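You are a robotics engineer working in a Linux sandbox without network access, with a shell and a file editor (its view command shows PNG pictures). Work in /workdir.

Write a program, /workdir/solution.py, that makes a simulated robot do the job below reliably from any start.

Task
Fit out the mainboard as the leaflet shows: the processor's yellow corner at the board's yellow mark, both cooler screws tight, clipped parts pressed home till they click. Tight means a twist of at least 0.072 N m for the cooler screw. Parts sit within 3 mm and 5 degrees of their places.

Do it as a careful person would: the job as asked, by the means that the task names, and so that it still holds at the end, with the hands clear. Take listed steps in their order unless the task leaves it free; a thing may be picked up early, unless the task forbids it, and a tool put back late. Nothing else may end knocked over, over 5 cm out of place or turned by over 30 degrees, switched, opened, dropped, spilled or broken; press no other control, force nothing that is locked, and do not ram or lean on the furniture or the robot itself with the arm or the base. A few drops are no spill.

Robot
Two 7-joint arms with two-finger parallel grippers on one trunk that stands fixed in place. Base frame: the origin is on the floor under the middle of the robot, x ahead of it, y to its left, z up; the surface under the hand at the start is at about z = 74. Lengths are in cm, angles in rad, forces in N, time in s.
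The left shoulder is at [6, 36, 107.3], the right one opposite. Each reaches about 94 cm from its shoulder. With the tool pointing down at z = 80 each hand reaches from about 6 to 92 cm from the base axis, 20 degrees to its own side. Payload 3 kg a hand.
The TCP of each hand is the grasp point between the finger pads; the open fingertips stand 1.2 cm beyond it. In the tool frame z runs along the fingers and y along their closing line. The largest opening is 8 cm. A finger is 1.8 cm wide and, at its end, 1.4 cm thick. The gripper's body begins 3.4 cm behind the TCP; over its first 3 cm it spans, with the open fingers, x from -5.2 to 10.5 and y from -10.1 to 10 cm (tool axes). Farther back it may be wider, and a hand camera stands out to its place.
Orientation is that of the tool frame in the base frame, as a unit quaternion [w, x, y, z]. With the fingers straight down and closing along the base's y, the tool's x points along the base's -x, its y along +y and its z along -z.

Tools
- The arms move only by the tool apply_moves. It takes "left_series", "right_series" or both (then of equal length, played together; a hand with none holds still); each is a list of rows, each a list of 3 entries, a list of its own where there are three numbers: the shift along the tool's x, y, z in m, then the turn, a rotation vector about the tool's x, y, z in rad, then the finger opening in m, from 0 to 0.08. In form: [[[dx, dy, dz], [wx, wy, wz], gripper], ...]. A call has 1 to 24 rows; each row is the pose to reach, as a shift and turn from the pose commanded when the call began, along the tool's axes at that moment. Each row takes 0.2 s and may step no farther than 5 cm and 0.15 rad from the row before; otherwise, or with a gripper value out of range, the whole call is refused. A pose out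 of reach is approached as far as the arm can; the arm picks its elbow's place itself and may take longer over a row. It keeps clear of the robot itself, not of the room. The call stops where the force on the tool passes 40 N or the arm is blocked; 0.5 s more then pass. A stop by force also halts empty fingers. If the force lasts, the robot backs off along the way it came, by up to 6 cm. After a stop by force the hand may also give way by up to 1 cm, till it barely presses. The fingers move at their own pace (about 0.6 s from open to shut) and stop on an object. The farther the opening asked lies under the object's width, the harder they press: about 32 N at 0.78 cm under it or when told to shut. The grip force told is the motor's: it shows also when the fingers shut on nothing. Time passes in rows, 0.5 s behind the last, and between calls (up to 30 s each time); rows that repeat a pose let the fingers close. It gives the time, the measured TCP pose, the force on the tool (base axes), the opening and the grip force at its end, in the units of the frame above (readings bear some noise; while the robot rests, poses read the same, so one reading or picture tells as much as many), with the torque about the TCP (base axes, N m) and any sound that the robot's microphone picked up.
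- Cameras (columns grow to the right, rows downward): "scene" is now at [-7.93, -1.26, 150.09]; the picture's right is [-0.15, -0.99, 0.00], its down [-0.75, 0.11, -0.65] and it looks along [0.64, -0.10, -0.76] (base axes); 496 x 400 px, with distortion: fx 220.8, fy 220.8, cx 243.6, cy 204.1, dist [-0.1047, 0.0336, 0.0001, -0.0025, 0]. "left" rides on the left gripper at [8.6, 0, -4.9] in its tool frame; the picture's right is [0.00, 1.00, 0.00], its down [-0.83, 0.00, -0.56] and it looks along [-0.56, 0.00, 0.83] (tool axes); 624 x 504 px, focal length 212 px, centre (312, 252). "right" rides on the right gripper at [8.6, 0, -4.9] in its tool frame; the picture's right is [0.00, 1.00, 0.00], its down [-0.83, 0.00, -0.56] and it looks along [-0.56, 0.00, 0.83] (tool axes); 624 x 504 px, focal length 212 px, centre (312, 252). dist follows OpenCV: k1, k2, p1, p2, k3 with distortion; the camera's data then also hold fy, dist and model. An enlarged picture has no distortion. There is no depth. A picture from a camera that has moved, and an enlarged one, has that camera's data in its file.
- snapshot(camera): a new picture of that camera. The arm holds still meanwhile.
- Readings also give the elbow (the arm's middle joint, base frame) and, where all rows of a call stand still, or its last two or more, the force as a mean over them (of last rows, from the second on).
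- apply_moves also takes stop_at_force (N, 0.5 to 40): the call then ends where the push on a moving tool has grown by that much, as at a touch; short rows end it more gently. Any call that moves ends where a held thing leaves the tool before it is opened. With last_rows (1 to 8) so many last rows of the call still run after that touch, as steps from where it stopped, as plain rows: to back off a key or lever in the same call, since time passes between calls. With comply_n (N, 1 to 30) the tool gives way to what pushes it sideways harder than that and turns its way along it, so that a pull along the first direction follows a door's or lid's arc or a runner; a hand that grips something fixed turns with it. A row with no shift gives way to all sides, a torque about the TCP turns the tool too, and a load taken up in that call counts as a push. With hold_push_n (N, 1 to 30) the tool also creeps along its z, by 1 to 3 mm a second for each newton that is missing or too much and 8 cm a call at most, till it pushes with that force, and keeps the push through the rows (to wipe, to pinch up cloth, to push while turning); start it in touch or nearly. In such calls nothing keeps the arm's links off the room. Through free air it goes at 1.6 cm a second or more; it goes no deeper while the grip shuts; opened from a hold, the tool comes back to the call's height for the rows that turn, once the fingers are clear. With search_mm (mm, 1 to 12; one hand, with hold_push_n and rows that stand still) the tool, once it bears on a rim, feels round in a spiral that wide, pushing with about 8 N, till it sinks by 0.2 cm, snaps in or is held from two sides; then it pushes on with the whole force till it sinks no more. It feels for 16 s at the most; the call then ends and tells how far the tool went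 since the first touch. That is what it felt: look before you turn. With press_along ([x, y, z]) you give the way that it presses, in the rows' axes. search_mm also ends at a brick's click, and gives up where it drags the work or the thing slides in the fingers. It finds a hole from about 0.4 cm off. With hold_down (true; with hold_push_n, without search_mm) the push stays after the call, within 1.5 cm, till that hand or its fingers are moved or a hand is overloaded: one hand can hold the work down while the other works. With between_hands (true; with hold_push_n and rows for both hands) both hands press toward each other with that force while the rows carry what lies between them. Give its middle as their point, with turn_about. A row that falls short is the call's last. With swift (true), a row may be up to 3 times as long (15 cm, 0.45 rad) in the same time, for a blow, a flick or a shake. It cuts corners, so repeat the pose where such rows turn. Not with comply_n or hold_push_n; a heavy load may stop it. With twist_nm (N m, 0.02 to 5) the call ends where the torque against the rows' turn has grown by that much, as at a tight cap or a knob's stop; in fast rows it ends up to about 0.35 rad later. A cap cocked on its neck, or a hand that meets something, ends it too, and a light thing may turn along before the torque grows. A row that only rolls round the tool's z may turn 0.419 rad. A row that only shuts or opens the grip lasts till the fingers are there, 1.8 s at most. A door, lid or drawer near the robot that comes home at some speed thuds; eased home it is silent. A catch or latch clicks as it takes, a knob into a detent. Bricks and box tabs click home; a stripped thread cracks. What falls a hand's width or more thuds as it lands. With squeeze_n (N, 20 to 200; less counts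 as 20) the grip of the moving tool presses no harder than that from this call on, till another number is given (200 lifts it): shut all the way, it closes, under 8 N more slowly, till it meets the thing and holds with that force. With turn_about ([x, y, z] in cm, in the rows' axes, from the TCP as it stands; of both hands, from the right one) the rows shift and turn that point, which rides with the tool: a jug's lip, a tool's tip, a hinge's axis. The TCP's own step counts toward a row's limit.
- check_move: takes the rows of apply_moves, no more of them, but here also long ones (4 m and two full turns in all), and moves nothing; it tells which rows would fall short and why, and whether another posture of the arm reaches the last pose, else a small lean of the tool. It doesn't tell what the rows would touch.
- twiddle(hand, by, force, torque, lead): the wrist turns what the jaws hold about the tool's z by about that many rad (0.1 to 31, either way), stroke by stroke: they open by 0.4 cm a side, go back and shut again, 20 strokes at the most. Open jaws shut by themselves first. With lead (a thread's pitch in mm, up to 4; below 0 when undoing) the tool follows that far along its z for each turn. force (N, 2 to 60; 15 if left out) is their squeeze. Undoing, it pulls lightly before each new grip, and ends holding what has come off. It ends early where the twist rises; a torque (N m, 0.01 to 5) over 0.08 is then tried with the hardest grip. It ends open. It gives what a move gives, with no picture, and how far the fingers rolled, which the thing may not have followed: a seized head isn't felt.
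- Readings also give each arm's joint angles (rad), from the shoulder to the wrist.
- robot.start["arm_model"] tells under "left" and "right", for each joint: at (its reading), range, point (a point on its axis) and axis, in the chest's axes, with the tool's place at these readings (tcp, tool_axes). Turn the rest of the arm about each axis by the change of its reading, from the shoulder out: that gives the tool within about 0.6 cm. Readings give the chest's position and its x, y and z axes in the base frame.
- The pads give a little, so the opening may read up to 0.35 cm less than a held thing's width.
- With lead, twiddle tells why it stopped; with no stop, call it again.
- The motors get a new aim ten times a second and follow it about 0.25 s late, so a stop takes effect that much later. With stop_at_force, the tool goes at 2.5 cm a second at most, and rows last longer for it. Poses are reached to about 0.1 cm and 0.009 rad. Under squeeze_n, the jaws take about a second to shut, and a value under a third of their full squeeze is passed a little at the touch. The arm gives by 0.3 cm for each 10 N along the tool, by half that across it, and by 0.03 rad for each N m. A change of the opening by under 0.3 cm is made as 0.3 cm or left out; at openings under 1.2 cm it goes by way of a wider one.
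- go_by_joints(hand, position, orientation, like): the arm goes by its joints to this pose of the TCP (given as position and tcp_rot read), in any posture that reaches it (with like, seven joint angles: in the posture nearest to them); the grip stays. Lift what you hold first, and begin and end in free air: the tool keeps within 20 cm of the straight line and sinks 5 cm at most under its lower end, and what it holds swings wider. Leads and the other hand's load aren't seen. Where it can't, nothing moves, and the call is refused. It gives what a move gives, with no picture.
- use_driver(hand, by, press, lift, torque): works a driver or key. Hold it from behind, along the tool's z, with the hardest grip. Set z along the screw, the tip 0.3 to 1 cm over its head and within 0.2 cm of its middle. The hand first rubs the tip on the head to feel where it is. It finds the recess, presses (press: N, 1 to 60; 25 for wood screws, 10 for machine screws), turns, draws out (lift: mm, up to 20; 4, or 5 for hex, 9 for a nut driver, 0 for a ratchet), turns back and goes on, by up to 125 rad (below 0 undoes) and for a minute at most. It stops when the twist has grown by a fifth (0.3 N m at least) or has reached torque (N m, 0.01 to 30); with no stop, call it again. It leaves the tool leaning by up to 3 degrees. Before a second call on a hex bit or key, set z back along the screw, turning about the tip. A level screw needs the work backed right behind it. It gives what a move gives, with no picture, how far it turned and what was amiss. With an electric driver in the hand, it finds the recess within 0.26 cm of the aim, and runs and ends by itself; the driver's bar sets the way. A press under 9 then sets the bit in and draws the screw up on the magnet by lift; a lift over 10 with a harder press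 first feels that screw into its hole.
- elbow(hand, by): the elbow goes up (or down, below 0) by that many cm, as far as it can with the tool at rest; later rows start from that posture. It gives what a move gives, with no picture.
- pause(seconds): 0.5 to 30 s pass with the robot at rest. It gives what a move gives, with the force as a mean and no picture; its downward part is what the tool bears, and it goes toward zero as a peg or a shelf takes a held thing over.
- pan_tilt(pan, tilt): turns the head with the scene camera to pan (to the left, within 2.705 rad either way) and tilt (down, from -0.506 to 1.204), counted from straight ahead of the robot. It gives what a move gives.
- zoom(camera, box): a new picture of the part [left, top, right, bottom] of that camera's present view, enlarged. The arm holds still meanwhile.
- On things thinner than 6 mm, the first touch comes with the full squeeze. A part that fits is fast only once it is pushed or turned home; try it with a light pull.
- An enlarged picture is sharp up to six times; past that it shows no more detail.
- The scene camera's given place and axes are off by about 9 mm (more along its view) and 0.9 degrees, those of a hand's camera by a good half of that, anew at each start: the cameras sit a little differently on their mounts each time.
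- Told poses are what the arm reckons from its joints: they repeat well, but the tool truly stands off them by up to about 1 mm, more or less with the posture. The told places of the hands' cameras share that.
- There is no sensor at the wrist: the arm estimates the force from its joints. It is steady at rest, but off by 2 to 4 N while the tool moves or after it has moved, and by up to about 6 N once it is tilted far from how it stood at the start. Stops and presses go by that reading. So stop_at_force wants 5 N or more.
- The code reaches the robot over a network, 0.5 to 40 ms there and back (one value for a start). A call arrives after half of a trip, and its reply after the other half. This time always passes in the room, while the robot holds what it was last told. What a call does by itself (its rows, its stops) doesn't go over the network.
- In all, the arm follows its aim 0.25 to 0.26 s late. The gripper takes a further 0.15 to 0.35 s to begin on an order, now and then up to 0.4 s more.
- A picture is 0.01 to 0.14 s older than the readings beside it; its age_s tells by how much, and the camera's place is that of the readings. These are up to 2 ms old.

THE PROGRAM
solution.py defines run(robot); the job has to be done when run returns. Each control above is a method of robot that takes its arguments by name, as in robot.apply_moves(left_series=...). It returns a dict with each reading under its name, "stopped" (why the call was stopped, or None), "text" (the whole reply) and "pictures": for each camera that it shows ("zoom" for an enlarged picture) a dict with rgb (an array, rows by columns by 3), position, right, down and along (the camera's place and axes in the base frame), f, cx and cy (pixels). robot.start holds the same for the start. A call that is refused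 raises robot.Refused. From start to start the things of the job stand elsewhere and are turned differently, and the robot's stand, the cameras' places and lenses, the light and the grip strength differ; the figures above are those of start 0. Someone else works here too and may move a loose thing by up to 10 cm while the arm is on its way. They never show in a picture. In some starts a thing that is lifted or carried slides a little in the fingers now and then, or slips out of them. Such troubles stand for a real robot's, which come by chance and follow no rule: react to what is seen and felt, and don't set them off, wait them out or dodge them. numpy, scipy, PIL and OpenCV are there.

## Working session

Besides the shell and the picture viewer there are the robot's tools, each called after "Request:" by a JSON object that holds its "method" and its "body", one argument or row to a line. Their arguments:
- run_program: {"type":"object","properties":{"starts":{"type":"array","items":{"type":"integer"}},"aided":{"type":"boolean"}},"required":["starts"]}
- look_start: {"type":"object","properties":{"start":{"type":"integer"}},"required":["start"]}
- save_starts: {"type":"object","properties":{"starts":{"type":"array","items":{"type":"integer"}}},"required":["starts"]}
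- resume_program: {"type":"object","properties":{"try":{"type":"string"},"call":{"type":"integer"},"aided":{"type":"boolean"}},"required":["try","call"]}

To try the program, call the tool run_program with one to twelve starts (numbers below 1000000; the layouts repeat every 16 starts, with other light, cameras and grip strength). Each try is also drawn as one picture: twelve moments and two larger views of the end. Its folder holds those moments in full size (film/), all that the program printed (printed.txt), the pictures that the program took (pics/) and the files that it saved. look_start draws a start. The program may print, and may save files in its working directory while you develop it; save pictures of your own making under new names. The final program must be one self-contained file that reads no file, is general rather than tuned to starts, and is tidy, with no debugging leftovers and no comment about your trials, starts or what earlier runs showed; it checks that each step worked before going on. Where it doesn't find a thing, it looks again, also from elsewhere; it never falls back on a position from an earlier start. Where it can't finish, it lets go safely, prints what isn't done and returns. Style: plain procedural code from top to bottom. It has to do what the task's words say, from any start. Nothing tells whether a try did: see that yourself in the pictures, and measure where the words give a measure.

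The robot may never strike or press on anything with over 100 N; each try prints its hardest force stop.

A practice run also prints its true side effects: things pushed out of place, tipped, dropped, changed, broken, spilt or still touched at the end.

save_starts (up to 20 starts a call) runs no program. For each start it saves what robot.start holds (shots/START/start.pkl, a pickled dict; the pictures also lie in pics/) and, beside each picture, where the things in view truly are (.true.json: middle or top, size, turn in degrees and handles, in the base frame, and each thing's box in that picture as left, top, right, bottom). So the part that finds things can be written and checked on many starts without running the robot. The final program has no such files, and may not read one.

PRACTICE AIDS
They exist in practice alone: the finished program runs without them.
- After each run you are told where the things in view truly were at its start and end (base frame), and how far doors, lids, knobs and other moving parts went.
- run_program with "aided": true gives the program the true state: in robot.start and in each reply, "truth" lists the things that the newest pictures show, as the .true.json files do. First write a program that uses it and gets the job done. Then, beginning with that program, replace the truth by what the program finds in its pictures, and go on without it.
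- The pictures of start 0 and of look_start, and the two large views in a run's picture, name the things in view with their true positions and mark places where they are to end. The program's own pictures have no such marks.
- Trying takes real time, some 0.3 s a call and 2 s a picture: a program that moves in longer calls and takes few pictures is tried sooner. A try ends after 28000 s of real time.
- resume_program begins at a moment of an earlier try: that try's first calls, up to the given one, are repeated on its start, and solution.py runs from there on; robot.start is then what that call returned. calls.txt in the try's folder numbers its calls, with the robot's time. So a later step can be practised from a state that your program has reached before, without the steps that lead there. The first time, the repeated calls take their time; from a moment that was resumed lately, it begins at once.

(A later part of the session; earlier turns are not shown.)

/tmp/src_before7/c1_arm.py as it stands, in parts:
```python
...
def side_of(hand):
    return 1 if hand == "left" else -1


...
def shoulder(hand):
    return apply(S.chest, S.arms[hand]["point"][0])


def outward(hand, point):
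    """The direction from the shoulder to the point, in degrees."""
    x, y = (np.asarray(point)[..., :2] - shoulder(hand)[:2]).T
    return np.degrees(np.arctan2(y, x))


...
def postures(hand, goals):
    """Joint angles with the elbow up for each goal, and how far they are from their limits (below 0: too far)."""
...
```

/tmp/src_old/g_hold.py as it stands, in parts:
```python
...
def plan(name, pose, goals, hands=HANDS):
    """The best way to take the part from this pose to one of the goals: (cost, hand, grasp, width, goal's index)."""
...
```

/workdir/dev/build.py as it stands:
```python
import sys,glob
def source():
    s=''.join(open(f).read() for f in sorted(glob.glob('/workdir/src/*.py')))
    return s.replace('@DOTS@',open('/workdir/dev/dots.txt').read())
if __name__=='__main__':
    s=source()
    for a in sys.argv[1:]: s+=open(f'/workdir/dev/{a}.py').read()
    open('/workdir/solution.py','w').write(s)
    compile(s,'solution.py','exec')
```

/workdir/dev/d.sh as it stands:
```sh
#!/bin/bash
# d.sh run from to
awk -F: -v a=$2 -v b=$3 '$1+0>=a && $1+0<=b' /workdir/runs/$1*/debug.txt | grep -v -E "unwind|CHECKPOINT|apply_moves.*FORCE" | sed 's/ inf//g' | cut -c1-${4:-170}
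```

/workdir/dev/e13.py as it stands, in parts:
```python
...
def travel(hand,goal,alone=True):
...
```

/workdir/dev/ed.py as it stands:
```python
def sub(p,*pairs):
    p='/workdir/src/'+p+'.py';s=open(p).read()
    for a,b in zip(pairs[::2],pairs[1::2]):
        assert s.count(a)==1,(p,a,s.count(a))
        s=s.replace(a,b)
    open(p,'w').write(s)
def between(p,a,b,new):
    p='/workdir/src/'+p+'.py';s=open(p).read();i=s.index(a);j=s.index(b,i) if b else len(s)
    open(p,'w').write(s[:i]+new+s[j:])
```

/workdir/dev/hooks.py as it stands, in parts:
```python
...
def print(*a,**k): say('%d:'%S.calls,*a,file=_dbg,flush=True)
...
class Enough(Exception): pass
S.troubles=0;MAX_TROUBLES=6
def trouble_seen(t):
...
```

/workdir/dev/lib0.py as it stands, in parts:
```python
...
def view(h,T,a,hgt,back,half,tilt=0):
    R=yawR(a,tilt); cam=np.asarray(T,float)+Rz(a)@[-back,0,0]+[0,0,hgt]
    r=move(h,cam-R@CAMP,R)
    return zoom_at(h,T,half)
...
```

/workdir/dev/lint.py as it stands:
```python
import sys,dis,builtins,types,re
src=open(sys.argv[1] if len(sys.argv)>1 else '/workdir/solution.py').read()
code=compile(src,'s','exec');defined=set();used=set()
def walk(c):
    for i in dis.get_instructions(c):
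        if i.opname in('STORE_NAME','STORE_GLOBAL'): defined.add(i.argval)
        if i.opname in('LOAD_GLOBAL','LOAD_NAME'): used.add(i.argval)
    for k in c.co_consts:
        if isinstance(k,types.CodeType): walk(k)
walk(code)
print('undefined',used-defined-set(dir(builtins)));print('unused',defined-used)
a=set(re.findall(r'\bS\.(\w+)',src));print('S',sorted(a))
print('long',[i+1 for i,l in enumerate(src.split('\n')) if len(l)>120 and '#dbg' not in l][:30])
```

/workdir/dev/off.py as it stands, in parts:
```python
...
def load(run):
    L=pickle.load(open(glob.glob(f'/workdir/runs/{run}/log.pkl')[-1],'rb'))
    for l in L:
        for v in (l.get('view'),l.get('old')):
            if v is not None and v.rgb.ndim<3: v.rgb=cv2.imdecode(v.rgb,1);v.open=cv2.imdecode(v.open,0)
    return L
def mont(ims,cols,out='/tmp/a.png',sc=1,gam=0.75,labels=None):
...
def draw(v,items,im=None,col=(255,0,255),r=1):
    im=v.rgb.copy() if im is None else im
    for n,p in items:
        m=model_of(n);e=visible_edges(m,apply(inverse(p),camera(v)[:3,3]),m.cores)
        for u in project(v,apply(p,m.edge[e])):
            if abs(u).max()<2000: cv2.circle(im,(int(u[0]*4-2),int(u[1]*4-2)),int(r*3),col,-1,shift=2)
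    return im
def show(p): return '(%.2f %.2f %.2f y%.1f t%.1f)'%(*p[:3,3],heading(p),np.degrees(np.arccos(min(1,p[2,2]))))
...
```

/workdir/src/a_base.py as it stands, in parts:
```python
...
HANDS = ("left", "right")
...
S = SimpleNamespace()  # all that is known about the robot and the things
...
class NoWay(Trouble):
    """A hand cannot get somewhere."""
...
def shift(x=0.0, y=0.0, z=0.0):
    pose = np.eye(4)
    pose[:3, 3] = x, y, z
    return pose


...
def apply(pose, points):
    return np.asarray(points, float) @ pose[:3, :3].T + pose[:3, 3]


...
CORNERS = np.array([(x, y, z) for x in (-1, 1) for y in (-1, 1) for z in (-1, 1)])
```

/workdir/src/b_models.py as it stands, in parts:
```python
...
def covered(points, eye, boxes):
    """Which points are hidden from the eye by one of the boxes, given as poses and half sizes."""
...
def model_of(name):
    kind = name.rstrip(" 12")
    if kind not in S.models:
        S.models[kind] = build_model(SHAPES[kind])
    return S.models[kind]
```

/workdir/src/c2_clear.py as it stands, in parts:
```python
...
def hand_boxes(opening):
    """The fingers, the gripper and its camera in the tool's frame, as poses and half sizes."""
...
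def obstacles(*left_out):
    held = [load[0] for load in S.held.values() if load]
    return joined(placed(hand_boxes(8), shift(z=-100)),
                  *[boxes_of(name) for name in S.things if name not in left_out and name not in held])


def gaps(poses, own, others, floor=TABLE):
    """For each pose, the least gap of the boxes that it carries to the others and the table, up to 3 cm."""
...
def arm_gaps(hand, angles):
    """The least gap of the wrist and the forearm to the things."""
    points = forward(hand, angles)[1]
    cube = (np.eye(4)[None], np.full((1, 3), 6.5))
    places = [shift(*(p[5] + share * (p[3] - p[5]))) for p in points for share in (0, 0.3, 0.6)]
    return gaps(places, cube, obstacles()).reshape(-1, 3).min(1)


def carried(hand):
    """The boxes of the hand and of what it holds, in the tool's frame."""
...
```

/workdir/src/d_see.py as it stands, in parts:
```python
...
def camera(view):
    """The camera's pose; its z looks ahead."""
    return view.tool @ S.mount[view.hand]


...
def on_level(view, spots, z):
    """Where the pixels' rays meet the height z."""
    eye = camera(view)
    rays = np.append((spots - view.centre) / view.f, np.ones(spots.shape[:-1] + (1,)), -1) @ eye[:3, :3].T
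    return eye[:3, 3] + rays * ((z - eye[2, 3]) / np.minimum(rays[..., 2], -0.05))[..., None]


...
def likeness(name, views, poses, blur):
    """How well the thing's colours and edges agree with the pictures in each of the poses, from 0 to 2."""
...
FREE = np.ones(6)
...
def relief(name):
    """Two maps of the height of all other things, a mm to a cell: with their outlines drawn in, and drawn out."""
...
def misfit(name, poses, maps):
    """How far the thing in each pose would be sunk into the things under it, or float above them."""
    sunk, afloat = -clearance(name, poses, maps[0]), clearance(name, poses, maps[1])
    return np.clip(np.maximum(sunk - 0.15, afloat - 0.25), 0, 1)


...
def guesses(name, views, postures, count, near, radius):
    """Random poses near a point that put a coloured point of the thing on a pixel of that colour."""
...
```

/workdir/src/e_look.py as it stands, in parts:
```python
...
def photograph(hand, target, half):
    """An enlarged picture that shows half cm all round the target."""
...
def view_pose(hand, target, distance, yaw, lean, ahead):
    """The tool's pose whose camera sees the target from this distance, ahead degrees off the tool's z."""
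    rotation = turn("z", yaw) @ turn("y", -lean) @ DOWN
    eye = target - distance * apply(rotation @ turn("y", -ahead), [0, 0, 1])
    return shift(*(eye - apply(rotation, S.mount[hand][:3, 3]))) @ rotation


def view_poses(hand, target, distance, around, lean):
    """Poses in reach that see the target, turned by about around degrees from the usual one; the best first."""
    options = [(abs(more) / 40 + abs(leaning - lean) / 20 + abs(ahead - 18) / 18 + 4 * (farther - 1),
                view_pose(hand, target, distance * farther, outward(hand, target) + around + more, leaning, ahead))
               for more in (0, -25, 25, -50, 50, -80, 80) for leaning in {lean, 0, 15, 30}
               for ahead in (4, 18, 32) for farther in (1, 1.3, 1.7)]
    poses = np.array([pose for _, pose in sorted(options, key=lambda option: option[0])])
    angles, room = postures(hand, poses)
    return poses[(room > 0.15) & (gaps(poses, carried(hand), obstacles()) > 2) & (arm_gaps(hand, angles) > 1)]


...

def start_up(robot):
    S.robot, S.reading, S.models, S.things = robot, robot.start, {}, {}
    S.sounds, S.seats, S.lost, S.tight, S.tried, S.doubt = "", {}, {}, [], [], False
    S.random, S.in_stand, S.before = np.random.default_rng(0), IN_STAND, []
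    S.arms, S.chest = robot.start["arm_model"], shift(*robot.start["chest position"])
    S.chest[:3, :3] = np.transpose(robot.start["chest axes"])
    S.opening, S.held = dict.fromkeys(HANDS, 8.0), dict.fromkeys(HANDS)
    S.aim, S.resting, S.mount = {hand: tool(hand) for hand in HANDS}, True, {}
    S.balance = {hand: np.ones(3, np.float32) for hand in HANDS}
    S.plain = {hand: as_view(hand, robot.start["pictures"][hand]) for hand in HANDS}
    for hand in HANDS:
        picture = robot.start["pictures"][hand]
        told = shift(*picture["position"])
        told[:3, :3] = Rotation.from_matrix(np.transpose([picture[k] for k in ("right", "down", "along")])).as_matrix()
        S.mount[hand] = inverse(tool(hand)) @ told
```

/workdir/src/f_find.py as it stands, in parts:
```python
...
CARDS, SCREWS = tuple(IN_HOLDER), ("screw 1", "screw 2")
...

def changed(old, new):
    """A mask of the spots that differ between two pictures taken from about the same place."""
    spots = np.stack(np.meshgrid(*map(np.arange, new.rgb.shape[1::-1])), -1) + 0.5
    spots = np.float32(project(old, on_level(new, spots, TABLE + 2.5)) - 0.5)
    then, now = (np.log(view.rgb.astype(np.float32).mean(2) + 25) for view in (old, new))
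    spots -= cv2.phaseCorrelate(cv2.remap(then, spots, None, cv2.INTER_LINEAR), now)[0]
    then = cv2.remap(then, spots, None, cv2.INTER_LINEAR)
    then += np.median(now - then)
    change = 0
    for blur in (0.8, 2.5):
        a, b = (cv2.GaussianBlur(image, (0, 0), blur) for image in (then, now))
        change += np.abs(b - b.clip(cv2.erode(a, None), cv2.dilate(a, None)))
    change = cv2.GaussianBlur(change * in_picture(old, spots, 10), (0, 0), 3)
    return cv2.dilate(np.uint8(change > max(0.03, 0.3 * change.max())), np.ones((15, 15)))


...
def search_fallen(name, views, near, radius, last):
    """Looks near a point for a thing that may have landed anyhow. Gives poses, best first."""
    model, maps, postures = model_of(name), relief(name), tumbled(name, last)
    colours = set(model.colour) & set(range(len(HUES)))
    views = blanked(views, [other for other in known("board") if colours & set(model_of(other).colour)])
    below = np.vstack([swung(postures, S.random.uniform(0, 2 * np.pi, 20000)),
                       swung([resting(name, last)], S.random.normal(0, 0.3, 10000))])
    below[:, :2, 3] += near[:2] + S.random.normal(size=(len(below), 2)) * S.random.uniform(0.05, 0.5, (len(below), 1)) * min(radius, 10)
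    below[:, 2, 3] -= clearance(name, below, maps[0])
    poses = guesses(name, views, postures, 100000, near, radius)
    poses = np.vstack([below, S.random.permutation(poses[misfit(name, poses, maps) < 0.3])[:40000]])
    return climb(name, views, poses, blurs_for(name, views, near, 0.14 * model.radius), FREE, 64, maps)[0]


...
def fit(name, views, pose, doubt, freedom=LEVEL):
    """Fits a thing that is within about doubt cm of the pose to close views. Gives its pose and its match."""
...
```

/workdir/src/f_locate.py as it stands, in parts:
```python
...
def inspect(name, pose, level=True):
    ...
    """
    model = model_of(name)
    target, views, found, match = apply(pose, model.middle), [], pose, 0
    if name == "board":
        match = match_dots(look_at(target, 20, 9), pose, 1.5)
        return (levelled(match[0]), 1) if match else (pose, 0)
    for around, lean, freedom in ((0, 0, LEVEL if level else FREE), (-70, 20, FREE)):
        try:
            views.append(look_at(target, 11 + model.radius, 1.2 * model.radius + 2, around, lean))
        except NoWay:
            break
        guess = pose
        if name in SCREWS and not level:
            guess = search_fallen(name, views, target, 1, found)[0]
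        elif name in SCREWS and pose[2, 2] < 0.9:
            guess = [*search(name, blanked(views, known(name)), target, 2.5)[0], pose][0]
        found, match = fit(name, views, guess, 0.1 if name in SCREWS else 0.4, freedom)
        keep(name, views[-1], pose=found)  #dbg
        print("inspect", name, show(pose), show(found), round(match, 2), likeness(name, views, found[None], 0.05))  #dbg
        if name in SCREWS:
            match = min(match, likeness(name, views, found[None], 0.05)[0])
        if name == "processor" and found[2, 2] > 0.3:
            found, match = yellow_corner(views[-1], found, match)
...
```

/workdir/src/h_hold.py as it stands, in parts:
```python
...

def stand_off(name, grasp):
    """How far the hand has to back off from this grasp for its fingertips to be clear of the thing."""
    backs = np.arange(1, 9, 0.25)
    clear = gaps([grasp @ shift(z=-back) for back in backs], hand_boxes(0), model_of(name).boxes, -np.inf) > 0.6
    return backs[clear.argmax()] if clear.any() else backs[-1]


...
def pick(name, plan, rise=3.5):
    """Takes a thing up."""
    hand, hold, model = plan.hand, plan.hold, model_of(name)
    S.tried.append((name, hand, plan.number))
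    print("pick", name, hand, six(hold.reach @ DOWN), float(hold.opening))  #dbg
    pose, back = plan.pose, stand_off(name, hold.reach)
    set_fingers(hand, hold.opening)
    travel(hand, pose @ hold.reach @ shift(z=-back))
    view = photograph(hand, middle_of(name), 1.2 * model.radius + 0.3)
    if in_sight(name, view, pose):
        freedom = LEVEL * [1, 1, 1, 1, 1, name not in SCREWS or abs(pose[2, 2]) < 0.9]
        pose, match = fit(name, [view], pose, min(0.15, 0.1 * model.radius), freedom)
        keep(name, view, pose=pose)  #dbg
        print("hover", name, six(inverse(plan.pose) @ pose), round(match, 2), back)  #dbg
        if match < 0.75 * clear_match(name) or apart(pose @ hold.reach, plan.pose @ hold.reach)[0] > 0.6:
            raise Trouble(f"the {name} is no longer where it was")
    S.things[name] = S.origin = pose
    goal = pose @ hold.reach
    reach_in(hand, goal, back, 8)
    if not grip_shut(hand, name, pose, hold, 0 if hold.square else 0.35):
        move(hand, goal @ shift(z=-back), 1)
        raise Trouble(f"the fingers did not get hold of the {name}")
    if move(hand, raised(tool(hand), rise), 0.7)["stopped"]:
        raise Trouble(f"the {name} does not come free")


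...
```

```bash
cd /workdir; for r in 208 212 213 216 217 223; do echo == $r; grep -E "DROP |slipped|TRUE moved cooler screw" runs/041_start$r/debug.txt | sed 's/first.*//' | cut -c1-90 | head -9; grep CHECKPOINT runs/041_start$r/debug.txt | tail -1; done
```

```text
== 208
83: Trying again: the processor has slipped out of the fingers
200: Trying again: the frame has slipped out of the fingers
386: Trying again: the drive sink has slipped out of the fingers
571: DROP screw 1 (54.06 -17.04 79.95 y-6.9 t0.3)
582: TRUE moved cooler screw [55.3, -17.9, 77.2] -153.0 63 
643: DROP screw 1 (58.17 2.93 81.65 y-144.1 t8.8)
649: TRUE moved cooler screw [58.1, 0.8, 74.7] 48.0 0 
697: TRUE moved cooler screw [54.9, -17.8, 77.1] -66.0 0 
744: DROP screw 2 (62.32 -17.08 82.47 y165.5 t0.1)
1149: CHECKPOINT screw 2 1149 2166.2 cpu 929 MB 466
== 212
361: TRUE moved cooler screw [66.7, 0.1, 74.4] 28.0 76 
396: DROP screw 1 (55.79 -1.62 81.50 y86.2 t13.6)
404: TRUE moved cooler screw [55.9, -6.6, 76.0] -116.0 75 
454: DROP screw 1 (53.99 -8.43 81.45 y79.7 t7.8)
462: TRUE moved cooler screw [54.7, -11.2, 76.0] -27.0 76 
544: TRUE moved cooler screw [51.4, -19.6, 77.1] -73.0 0 
610: TRUE moved cooler screw [54.7, -11.6, 76.0] -16.0 75 
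1451: CHECKPOINT screw 2 1451 2695.8 cpu 669 MB 466
== 213
353: DROP screw 1 (59.96 4.56 81.32 y-44.1 t11.2)
360: TRUE moved cooler screw [59.3, 3.1, 74.7] 136.0 0 
389: DROP screw 1 (58.82 -3.09 81.61 y23.9 t0.2)
399: TRUE moved cooler screw [59.0, -4.2, 76.0] 34.0 76 
892: DROP screw 2 (49.36 -6.54 81.57 y-3.6 t0.1)
902: TRUE moved cooler screw [49.3, -6.5, 77.1] 131.0 0 
999: CHECKPOINT fan 999 1931.0 cpu 1217 MB 380
== 216
373: DROP screw 1 (66.05 5.95 84.40 y-168.3 t5.4)
380: TRUE moved cooler screw [66.2, 5.6, 80.0] 7.0 0 
420: DROP screw 1 (64.42 1.54 94.95 y-114.0 t0.9)
426: TRUE moved cooler screw [64.8, 1.4, 80.0] -110.0 0 
468: TRUE moved cooler screw [68.9, 3.1, 77.1] 52.0 0 
515: DROP screw 2 (59.47 3.06 81.46 y-7.5 t0.2)
525: TRUE moved cooler screw [60.1, 3.3, 77.3] 118.0 71 
584: TRUE moved cooler screw [41.7, 9.0, 74.4] 147.0 76 
618: DROP screw 2 (59.95 7.08 81.44 y-168.3 t5.2)
1114: CHECKPOINT screw 2 1114 2132.9 cpu 680 MB 379
== 217
392: DROP screw 1 (68.37 9.81 81.48 y-97.6 t16.8)
398: TRUE moved cooler screw [69.1, 6.2, 76.0] 165.0 76 
437: TRUE moved cooler screw [53.5, 0.3, 74.4] 123.0 76 
480: DROP screw 1 (75.80 -3.52 80.81 y98.2 t0.1)
489: TRUE moved cooler screw [76.6, -4.1, 77.1] 1.0 0 
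540: DROP screw 2 (75.29 4.74 80.41 y-97.1 t0.2)
586: TRUE moved cooler screw [78.6, 4.5, 76.0] -82.0 76 
1838: CHECKPOINT fan 1838 3178.4 cpu 725 MB 456
== 223
420: DROP screw 1 (54.09 -7.47 81.47 y-94.7 t3.7)
427: TRUE moved cooler screw [52.2, -12.7, 77.6] -71.0 180 
503: TRUE moved cooler screw [53.3, -13.9, 77.6] -68.0 180 
1288: DROP screw 2 (53.94 -8.80 81.31 y80.2 t8.1)
1296: TRUE moved cooler screw [53.6, -11.4, 76.0] -33.0 76 
1967: CHECKPOINT fan 1967 3647.5 cpu 1175 MB 462
```

```bash
cd /workdir; f(){ dev/d.sh 041_start$1 $2 $3 150 | grep -v -E "TRUE held|dots|seat costs|plan screw . (None|0.8) 0 inf" | head -${4:-22}; echo; }; f 208 744 815; f 212 590 750 24; f 213 399 535 24
```

```text
744: DROP screw 2 (62.32 -17.08 82.47 y165.5 t0.1)
747: Trying again: DROPPED screw 2
753: TRUE moved cooler screw [63.0, -22.6, 75.9] -44.0 75 first [58.1  9.4 74.4 16.6  7.5]
763: inspect screw 2 (62.81 -22.19 76.90 y130.8 t166.0) (62.97 -23.19 75.64 y155.0 t74.9) 0.81 [1.012]
766: inspect screw 2 (62.81 -22.19 76.90 y130.8 t166.0) (62.94 -23.21 75.81 y151.1 t75.0) 0.73 [1.067]
766: plan screw 2 None 0
766: plan screw 2 0.8 0
766: plan screw 2 0.4 0
766: plan askew screw 2 0.3 2.6
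766: pick screw 2 right [-1.31 -0.59 0.82 | 75.7 -44.9 -98.7] 1.698790438285054
769:     apply_moves r f[-1.7,-1.5,3.5] tq[-0.04,0.0,-0.01] w1.83 g0 | stops so far: 1, the hardest at 46 N|stopped in row 11 (right hand): the force 
769: Trying again: the right hand has met something
801: inspect screw 2 (62.94 -23.21 75.81 y88.7 t75.0) (62.93 -23.21 75.80 y138.3 t74.9) 0.8 [0.963]
806: inspect screw 2 (62.94 -23.21 75.81 y88.7 t75.0) (63.03 -23.23 75.88 y79.1 t77.1) 0.67 [1.014]
806: plan screw 2 None 0
806: plan screw 2 0.8 0
806: plan screw 2 0.4 0
806: plan askew screw 2 0.3 2.7
806: pick screw 2 right [-1.31 -0.51 0.61 | 87.9 -36.0 -110.3] 1.625906159732734
810:     apply_moves r f[-2.1,-0.8,1.9] tq[-0.02,-0.19,-0.07] w1.54 g0 | stops so far: 2, the hardest at 46 N|stopped in row 12 (right hand): the forc
810: Trying again: the right hand has met something

598: hover screw 2 [0.01 -0.04 0.03 | -1.6 0.0 0.4] 0.84 1.25
601: reach in [-0.02 0.03 -0.03 | -0.1 -0.1 0.0]
602: shut 0.0 0.7735364609358143 l f[-1.1,-0.2,0.8] tq[0.12,0.06,0.36] w0.00 g27 | 
604: Trying again: the fingers did not get hold of the screw 2
610: TRUE moved cooler screw [54.7, -11.6, 76.0] -16.0 75 first [61.3 -2.7 74.4 10.8  7.5]
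610: inspect screw 2 (54.28 -11.66 75.80 y50.4 t74.9) (54.52 -11.29 76.85 y19.1 t155.1) 0.73 [0.99]
613: inspect screw 2 (54.28 -11.66 75.80 y50.4 t74.9) (54.73 -11.39 77.27 y21.1 t173.2) 0.57 [0.967]
652: inspect screw 2 (51.19 -10.22 76.43 y-88.9 t0.0) (51.11 -10.14 76.43 y-81.8 t0.0) 0.23 [0.463]
659: inspect screw 2 (57.15 4.47 74.80 y179.7 t0.0) (57.17 4.49 74.80 y179.7 t0.0) 0.09 [0.147]
662: inspect screw 2 (53.55 4.49 74.80 y179.7 t0.0) (53.53 4.51 74.80 y179.7 t0.0) 0.06 [0.109]
678: inspect screw 2 (63.80 -20.83 75.42 y139.8 t119.8) (63.92 -20.32 77.67 y157.1 t152.3) 0.41 [0.219]
681: inspect screw 2 (64.95 -15.30 74.33 y-175.1 t65.1) (64.97 -15.40 77.85 y-163.6 t165.0) 0.19 [0.323]
684: inspect screw 2 (64.92 -16.67 74.52 y30.3 t86.3) (64.50 -15.39 77.63 y168.0 t144.0) 0.23 [0.346]
687: inspect screw 2 (64.95 -15.62 74.15 y-149.0 t52.3) (64.92 -14.97 76.27 y-63.0 t23.3) 0.2 [0.33]
690: inspect screw 2 (64.61 -14.11 74.17 y0.0 t75.0) (64.70 -14.18 74.17 y-35.9 t75.0) 0.11 [0.081]
693: inspect screw 2 (57.98 -5.58 74.17 y0.0 t75.0) (58.18 -5.57 74.17 y1.3 t75.0) 0.16 [0.121]
696: inspect screw 2 (58.04 -10.13 74.17 y0.0 t75.0) (57.30 -10.26 74.17 y1.0 t75.0) 0.22 [0.164]
699: inspect screw 2 (51.19 -10.22 76.43 y-88.9 t0.0) (51.17 -10.13 76.43 y-126.4 t0.0) 0.26 [0.38]
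702: inspect screw 2 (51.19 -10.22 76.43 y-88.9 t0.0) (51.39 -10.69 76.13 y-77.7 t47.3) 0.37 [0.639]
729: inspect screw 2 (41.67 -49.60 75.40 y-112.0 t9.5) (41.42 -50.32 77.48 y137.7 t132.3) 0.56 [0.636]
732: inspect screw 2 (41.67 -49.60 75.40 y-112.0 t9.5) (42.31 -51.57 75.99 y-156.3 t70.5) 0.38 [0.556]
736: inspect screw 2 (85.75 -3.86 74.15 y-116.7 t32.8) (86.32 -2.58 73.98 y157.0 t56.0) 0.0 [0.979]
743: inspect screw 2 (80.79 15.09 74.17 y0.0 t75.0) (84.99 14.58 74.17 y2.9 t75.0) 0.26 [0.218]
749: inspect screw 2 (63.01 -28.44 74.17 y0.0 t75.0) (64.57 -29.86 74.17 y93.2 t75.0) 0.34 [0.19]

399: TRUE moved cooler screw [59.0, -4.2, 76.0] 34.0 76 first [53.9  6.5 75.5 -7.1  0. ]
409: inspect screw 1 (58.71 -3.96 77.05 y-94.5 t166.5) (58.81 -3.88 76.83 y-176.8 t171.8) 0.66 [0.784]
412: inspect screw 1 (58.71 -3.96 77.05 y-94.5 t166.5) (55.71 -3.85 79.95 y-99.9 t65.9) 0.65 [0.685]
416: inspect screw 1 (58.71 -3.95 76.93 y99.5 t165.1) (58.83 -3.89 76.84 y160.3 t170.1) 0.63 [0.806]
419: inspect screw 1 (58.71 -3.95 76.93 y99.5 t165.1) (55.97 -5.18 79.40 y6.9 t34.4) 0.51 [0.601]
422: inspect screw 1 (58.81 -3.91 76.99 y168.7 t171.1) (58.77 -3.92 76.96 y-142.0 t171.7) 0.63 [0.785]
425: inspect screw 1 (58.81 -3.91 76.99 y168.7 t171.1) (56.89 -4.23 79.64 y156.1 t61.1) 0.54 [0.577]
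428: inspect screw 1 (58.82 -3.91 76.95 y23.2 t169.2) (58.91 -3.79 76.54 y-141.1 t173.7) 0.69 [0.827]
431: inspect screw 1 (58.82 -3.91 76.95 y23.2 t169.2) (56.33 -3.36 79.65 y-59.6 t67.4) 0.47 [0.556]
434: inspect screw 1 (49.33 -6.50 76.43 y3.9 t0.0) (49.09 -6.59 76.43 y-12.3 t0.0) 0.3 [0.411]
437: inspect screw 1 (49.33 -6.50 76.43 y3.9 t0.0) (49.33 -6.42 76.66 y-3.5 t20.2) 0.25 [0.45]
444: inspect screw 1 (57.23 7.61 74.80 y-160.8 t0.0) (57.05 7.24 74.80 y164.8 t0.0) 0.18 [0.04]
451: inspect screw 1 (58.71 -5.86 76.43 y3.9 t0.0) (58.73 -5.91 76.43 y3.9 t0.0) 0.19 [0.433]
451: plan screw 1 None 21 1.2
451: pick screw 1 left [-0.45 0.00 2.12 | 0.0 -0.0 0.0] 1.7000000000000002
461: hover screw 1 [-0.14 -0.27 -0.26 | 9.7 0.0 -5.4] 0.49 1.25
461: Trying again: the screw 1 is no longer where it was
479: inspect screw 1 (57.47 -5.30 80.55 y-123.6 t164.9) (54.76 -5.88 79.68 y60.4 t82.8) 0.62 [0.806]
482: inspect screw 1 (57.47 -5.30 80.55 y-123.6 t164.9) (54.71 -5.01 79.57 y-64.5 t82.9) 0.58 [0.795]
485: inspect screw 1 (57.53 -5.29 80.49 y-76.7 t167.3) (54.75 -5.80 79.63 y70.2 t82.5) 0.69 [0.682]
488: inspect screw 1 (57.53 -5.29 80.49 y-76.7 t167.3) (54.75 -5.75 79.63 y47.9 t82.9) 0.52 [0.776]
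491: inspect screw 1 (57.53 -5.23 80.27 y-81.7 t165.5) (55.03 -3.59 79.29 y-90.5 t92.5) 0.74 [0.871]
494: inspect screw 1 (57.53 -5.23 80.27 y-81.7 t165.5) (54.76 -5.60 79.58 y67.1 t82.5) 0.56 [0.785]
497: inspect screw 1 (57.50 -5.28 80.52 y-56.3 t166.6) (54.77 -5.91 79.66 y43.2 t82.4) 0.59 [0.766]
```

```bash
cd /workdir; python3 - <<'E'
exec(open('/workdir/dev/off.py').read())
ims=[];lab=[]
for R,calls in (('213',[399,402,405,409,412]),('212',[598,610,613]),('217',[586,589,592,596])):
  L=load('041_start'+R)
  if R=='217': calls=[l['call'] for l in L if 580<l['call']<640 and l['tag'] in('changes','screw 2')][:4]
  for l in L:
    if l['call'] in calls or R=='213' and l['tag']=='changes' and l['call']<409:
      S.mount=l['mount'];v=l['view'];im=v.rgb.copy()
      if l['tag']=='changes': im[cv2.morphologyEx(v.open,cv2.MORPH_GRADIENT,np.ones((3,3)))>0]=(255,0,255)
      elif l.get('pose') is not None: im=draw(v,[('screw',l['pose'])],r=.6)
      ims.append(im);lab.append('%s %d %s'%(R,l['call'],l['tag']))
mont(ims[:12],4,sc=.55,labels=lab)
E
```

```text
(no output)
```

View /tmp/a.png

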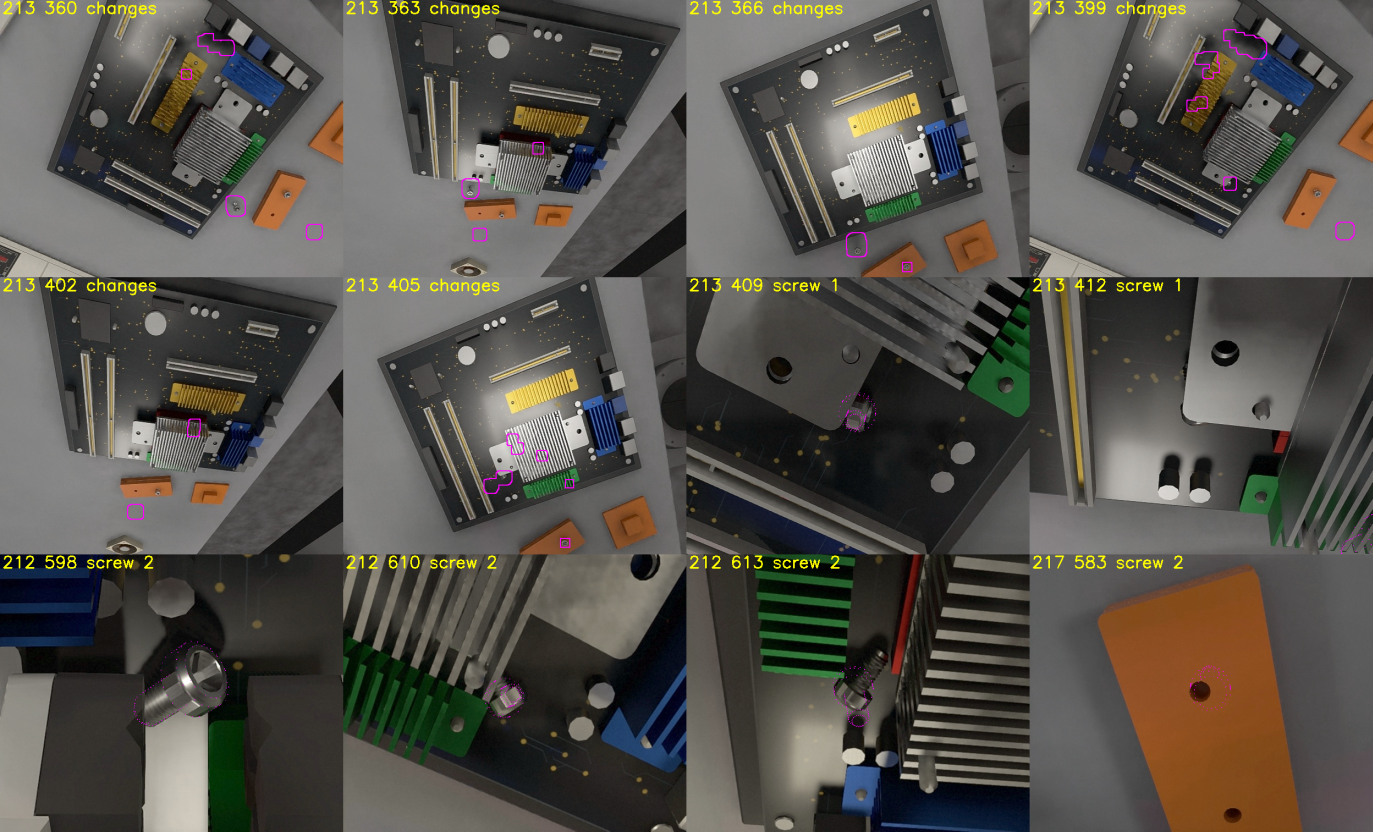

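```bash
cd /workdir; cat > /tmp/p.py <<'E'
exec(open('dev/ed.py').read())
between('e_look','def view_poses','def start_up','''def view_poses(hand, target, distance, around, lean, name):
    """Poses in reach that see the target, turned by about around degrees from the usual one; the best first.

    If a thing is named, those are preferred from which no other thing hides it.
    """
    options = [(abs(more) / 40 + abs(leaning - lean) / 20 + abs(ahead - 18) / 18 + 4 * (farther - 1),
                view_pose(hand, target, distance * farther, outward(hand, target) + around + more, leaning, ahead))
               for more in (0, -25, 25, -50, 50, -80, 80) for leaning in {lean, -20, 0, 15, 30}
               for ahead in (4, 18, 32) for farther in (1, 1.3, 1.7)]
    costs, poses = map(np.array, zip(*options))
    if name:
        points = target + CORNERS * [0.3, 0.3, 0.1] + [0, 0, 0.2]
        eyes = np.repeat((poses @ S.mount[hand])[:, :3, 3], 8, 0)
        costs += 5 * covered(np.tile(points, (len(poses), 1)), eyes, obstacles(name)).reshape(-1, 8).mean(1)
    poses = poses[np.argsort(costs, kind="stable")]
    angles, room = postures(hand, poses)
    return poses[(room > 0.15) & (gaps(poses, carried(hand), obstacles()) > 2) & (arm_gaps(hand, angles) > 1)]


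def look_at(target, distance, half, around=0, lean=0, hands=HANDS, name=None):
    """Looks at the target with the nearest hand that is free and gets there."""
    for hand in sorted(hands, key=lambda hand: np.linalg.norm(shoulder(hand) - target)):
        for pose in [] if S.held[hand] else view_poses(hand, target, distance, around * side_of(hand), lean, name)[:4]:
            try:
                travel(hand, pose)
                return photograph(hand, target, half)
            except NoWay:
                continue
    raise NoWay("no camera can be brought near")


''')
sub('f_find','''def changed(old, new):''','''def open_round(name, view, point):
    """The view with all wiped out but what can be seen of a small thing near this point."""
    spots = np.stack(np.meshgrid(*map(np.arange, view.rgb.shape[1::-1])), -1)[::4, ::4]
    points = on_level(view, spots, point[2] + 0.4)
    mask = np.linalg.norm(points - point, axis=2) < 2.2
    mask[mask] = ~covered(points[mask], camera(view)[:3, 3], obstacles(name))
    return SimpleNamespace(**{**vars(view), "open": cv2.resize(np.uint8(mask), view.rgb.shape[1::-1])})


def changed(old, new):''',
'''    poses = guesses(name, views, postures, 100000, near, radius)
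''','''    poses = guesses(name, views, postures, 100000 * (radius > 2), near, radius)
''')
sub('f_locate','''1.2 * model.radius + 2, around, lean))''','''1.2 * model.radius + 2, around, lean,
                                 name=name if name in SCREWS else None))''',
'''            guess = search_fallen(name, views, target, 1, found)[0]
''','''            guess = search_fallen(name, [open_round(name, view, target) for view in views], target, 1, found)[0]
''')
sub('h_hold','''def stand_off(name, grasp):
    """How far the hand has to back off from this grasp for its fingertips to be clear of the thing."""
    backs = np.arange(1, 9, 0.25)
    clear = gaps([grasp @ shift(z=-back) for back in backs], hand_boxes(0), model_of(name).boxes, -np.inf) > 0.6
    return''','''def stand_off(name, grasp, pose=None, opening=0.0):
    """How far the hand has to back off from this grasp for its fingertips to be clear of the thing.

    Given the thing's pose, the fingers, at this opening, are to be clear of the things round it as well.
    """
    backs = np.arange(1, 9, 0.25)
    poses = np.array([grasp @ shift(z=-back) for back in backs])
    clear = gaps(poses, hand_boxes(0), model_of(name).boxes, -np.inf) > 0.6
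    if pose is not None:
        clear &= gaps(pose @ poses @ shift(z=0.3), hand_boxes(opening), obstacles(name)) > 0.15
    return''','stand_off(name, hold.reach)','stand_off(name, hold.reach, plan.pose, hold.opening)')
E
python3 /tmp/p.py
cat > /tmp/t.py <<'E'
exec(open('/workdir/dev/off.py').read())
for R,calls,n,tg in (('213',[409,412],'screw 1',(58.8,-3.95,76.3)),('212',[610,613],'screw 2',(54.7,-11.6,76.1)),('208',[763,766],'screw 2',(62.8,-22.4,76.3))):
  L=[l for l in load('041_start'+R) if l['call'] in calls];l=L[0]
  S.mount,S.balance,S.things,S.held,S.table_edge=l['mount'],l['balance'],dict(l['things']),l['held'],l['table_edge']
  tg=np.array(tg);found=S.things[n]
  for k in (1,2):
    V=[x['view'] for x in L[:k]];t=time.time()
    g=search_fallen(n,[open_round(n,v,tg) for v in V],tg,1,found)[0]
    found,m=fit(n,V,g,0.1,FREE);print(R,k,show(g),show(found),apply(found,model_of(n).middle),round(m,2),likeness(n,V,found[None],.05),misfit(n,found[None],relief(n)),round(time.time()-t))
E
python3 /tmp/t.py
```

```text
213 1 (58.52 -3.97 76.95 y-149.2 t159.4) (58.54 -3.95 76.91 y-155.9 t161.6) [58.72  -3.826 76.247] 0.66 [0.6] [0.] 5
213 2 (58.51 -4.00 77.07 y-153.8 t158.1) (58.53 -4.01 77.06 y-152.9 t158.1) [58.683 -3.802 76.414] 0.51 [0.52] [0.] 3
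212 1 (54.53 -11.21 76.85 y-124.6 t155.1) (54.65 -11.23 76.39 y-87.5 t154.6) [ 54.95  -11.188  75.756] 0.8 [0.962] [0.488] 2
212 2 (54.74 -11.35 77.21 y21.8 t173.8) (54.73 -11.39 77.27 y30.3 t172.8) [ 54.812 -11.366  76.577] 0.56 [0.926] [0.] 3
208 1 (62.98 -23.20 75.74 y170.7 t75.1) (62.94 -23.21 75.76 y171.7 t75.2) [ 62.95  -22.529  75.943] 0.78 [1.003] [0.] 2
208 2 (62.95 -23.21 75.81 y156.1 t75.4) (62.93 -23.21 75.81 y151.2 t75.0) [ 62.95  -22.531  75.991] 0.73 [1.067] [0.] 3
```

```bash
cd /workdir; sed -i 's/S.troubles=0;MAX_TROUBLES=6/S.troubles=0;MAX_TROUBLES=10/' dev/hooks.py; python3 dev/build.py hooks; python3 dev/lint.py | head -1
```

```text
undefined set()
```

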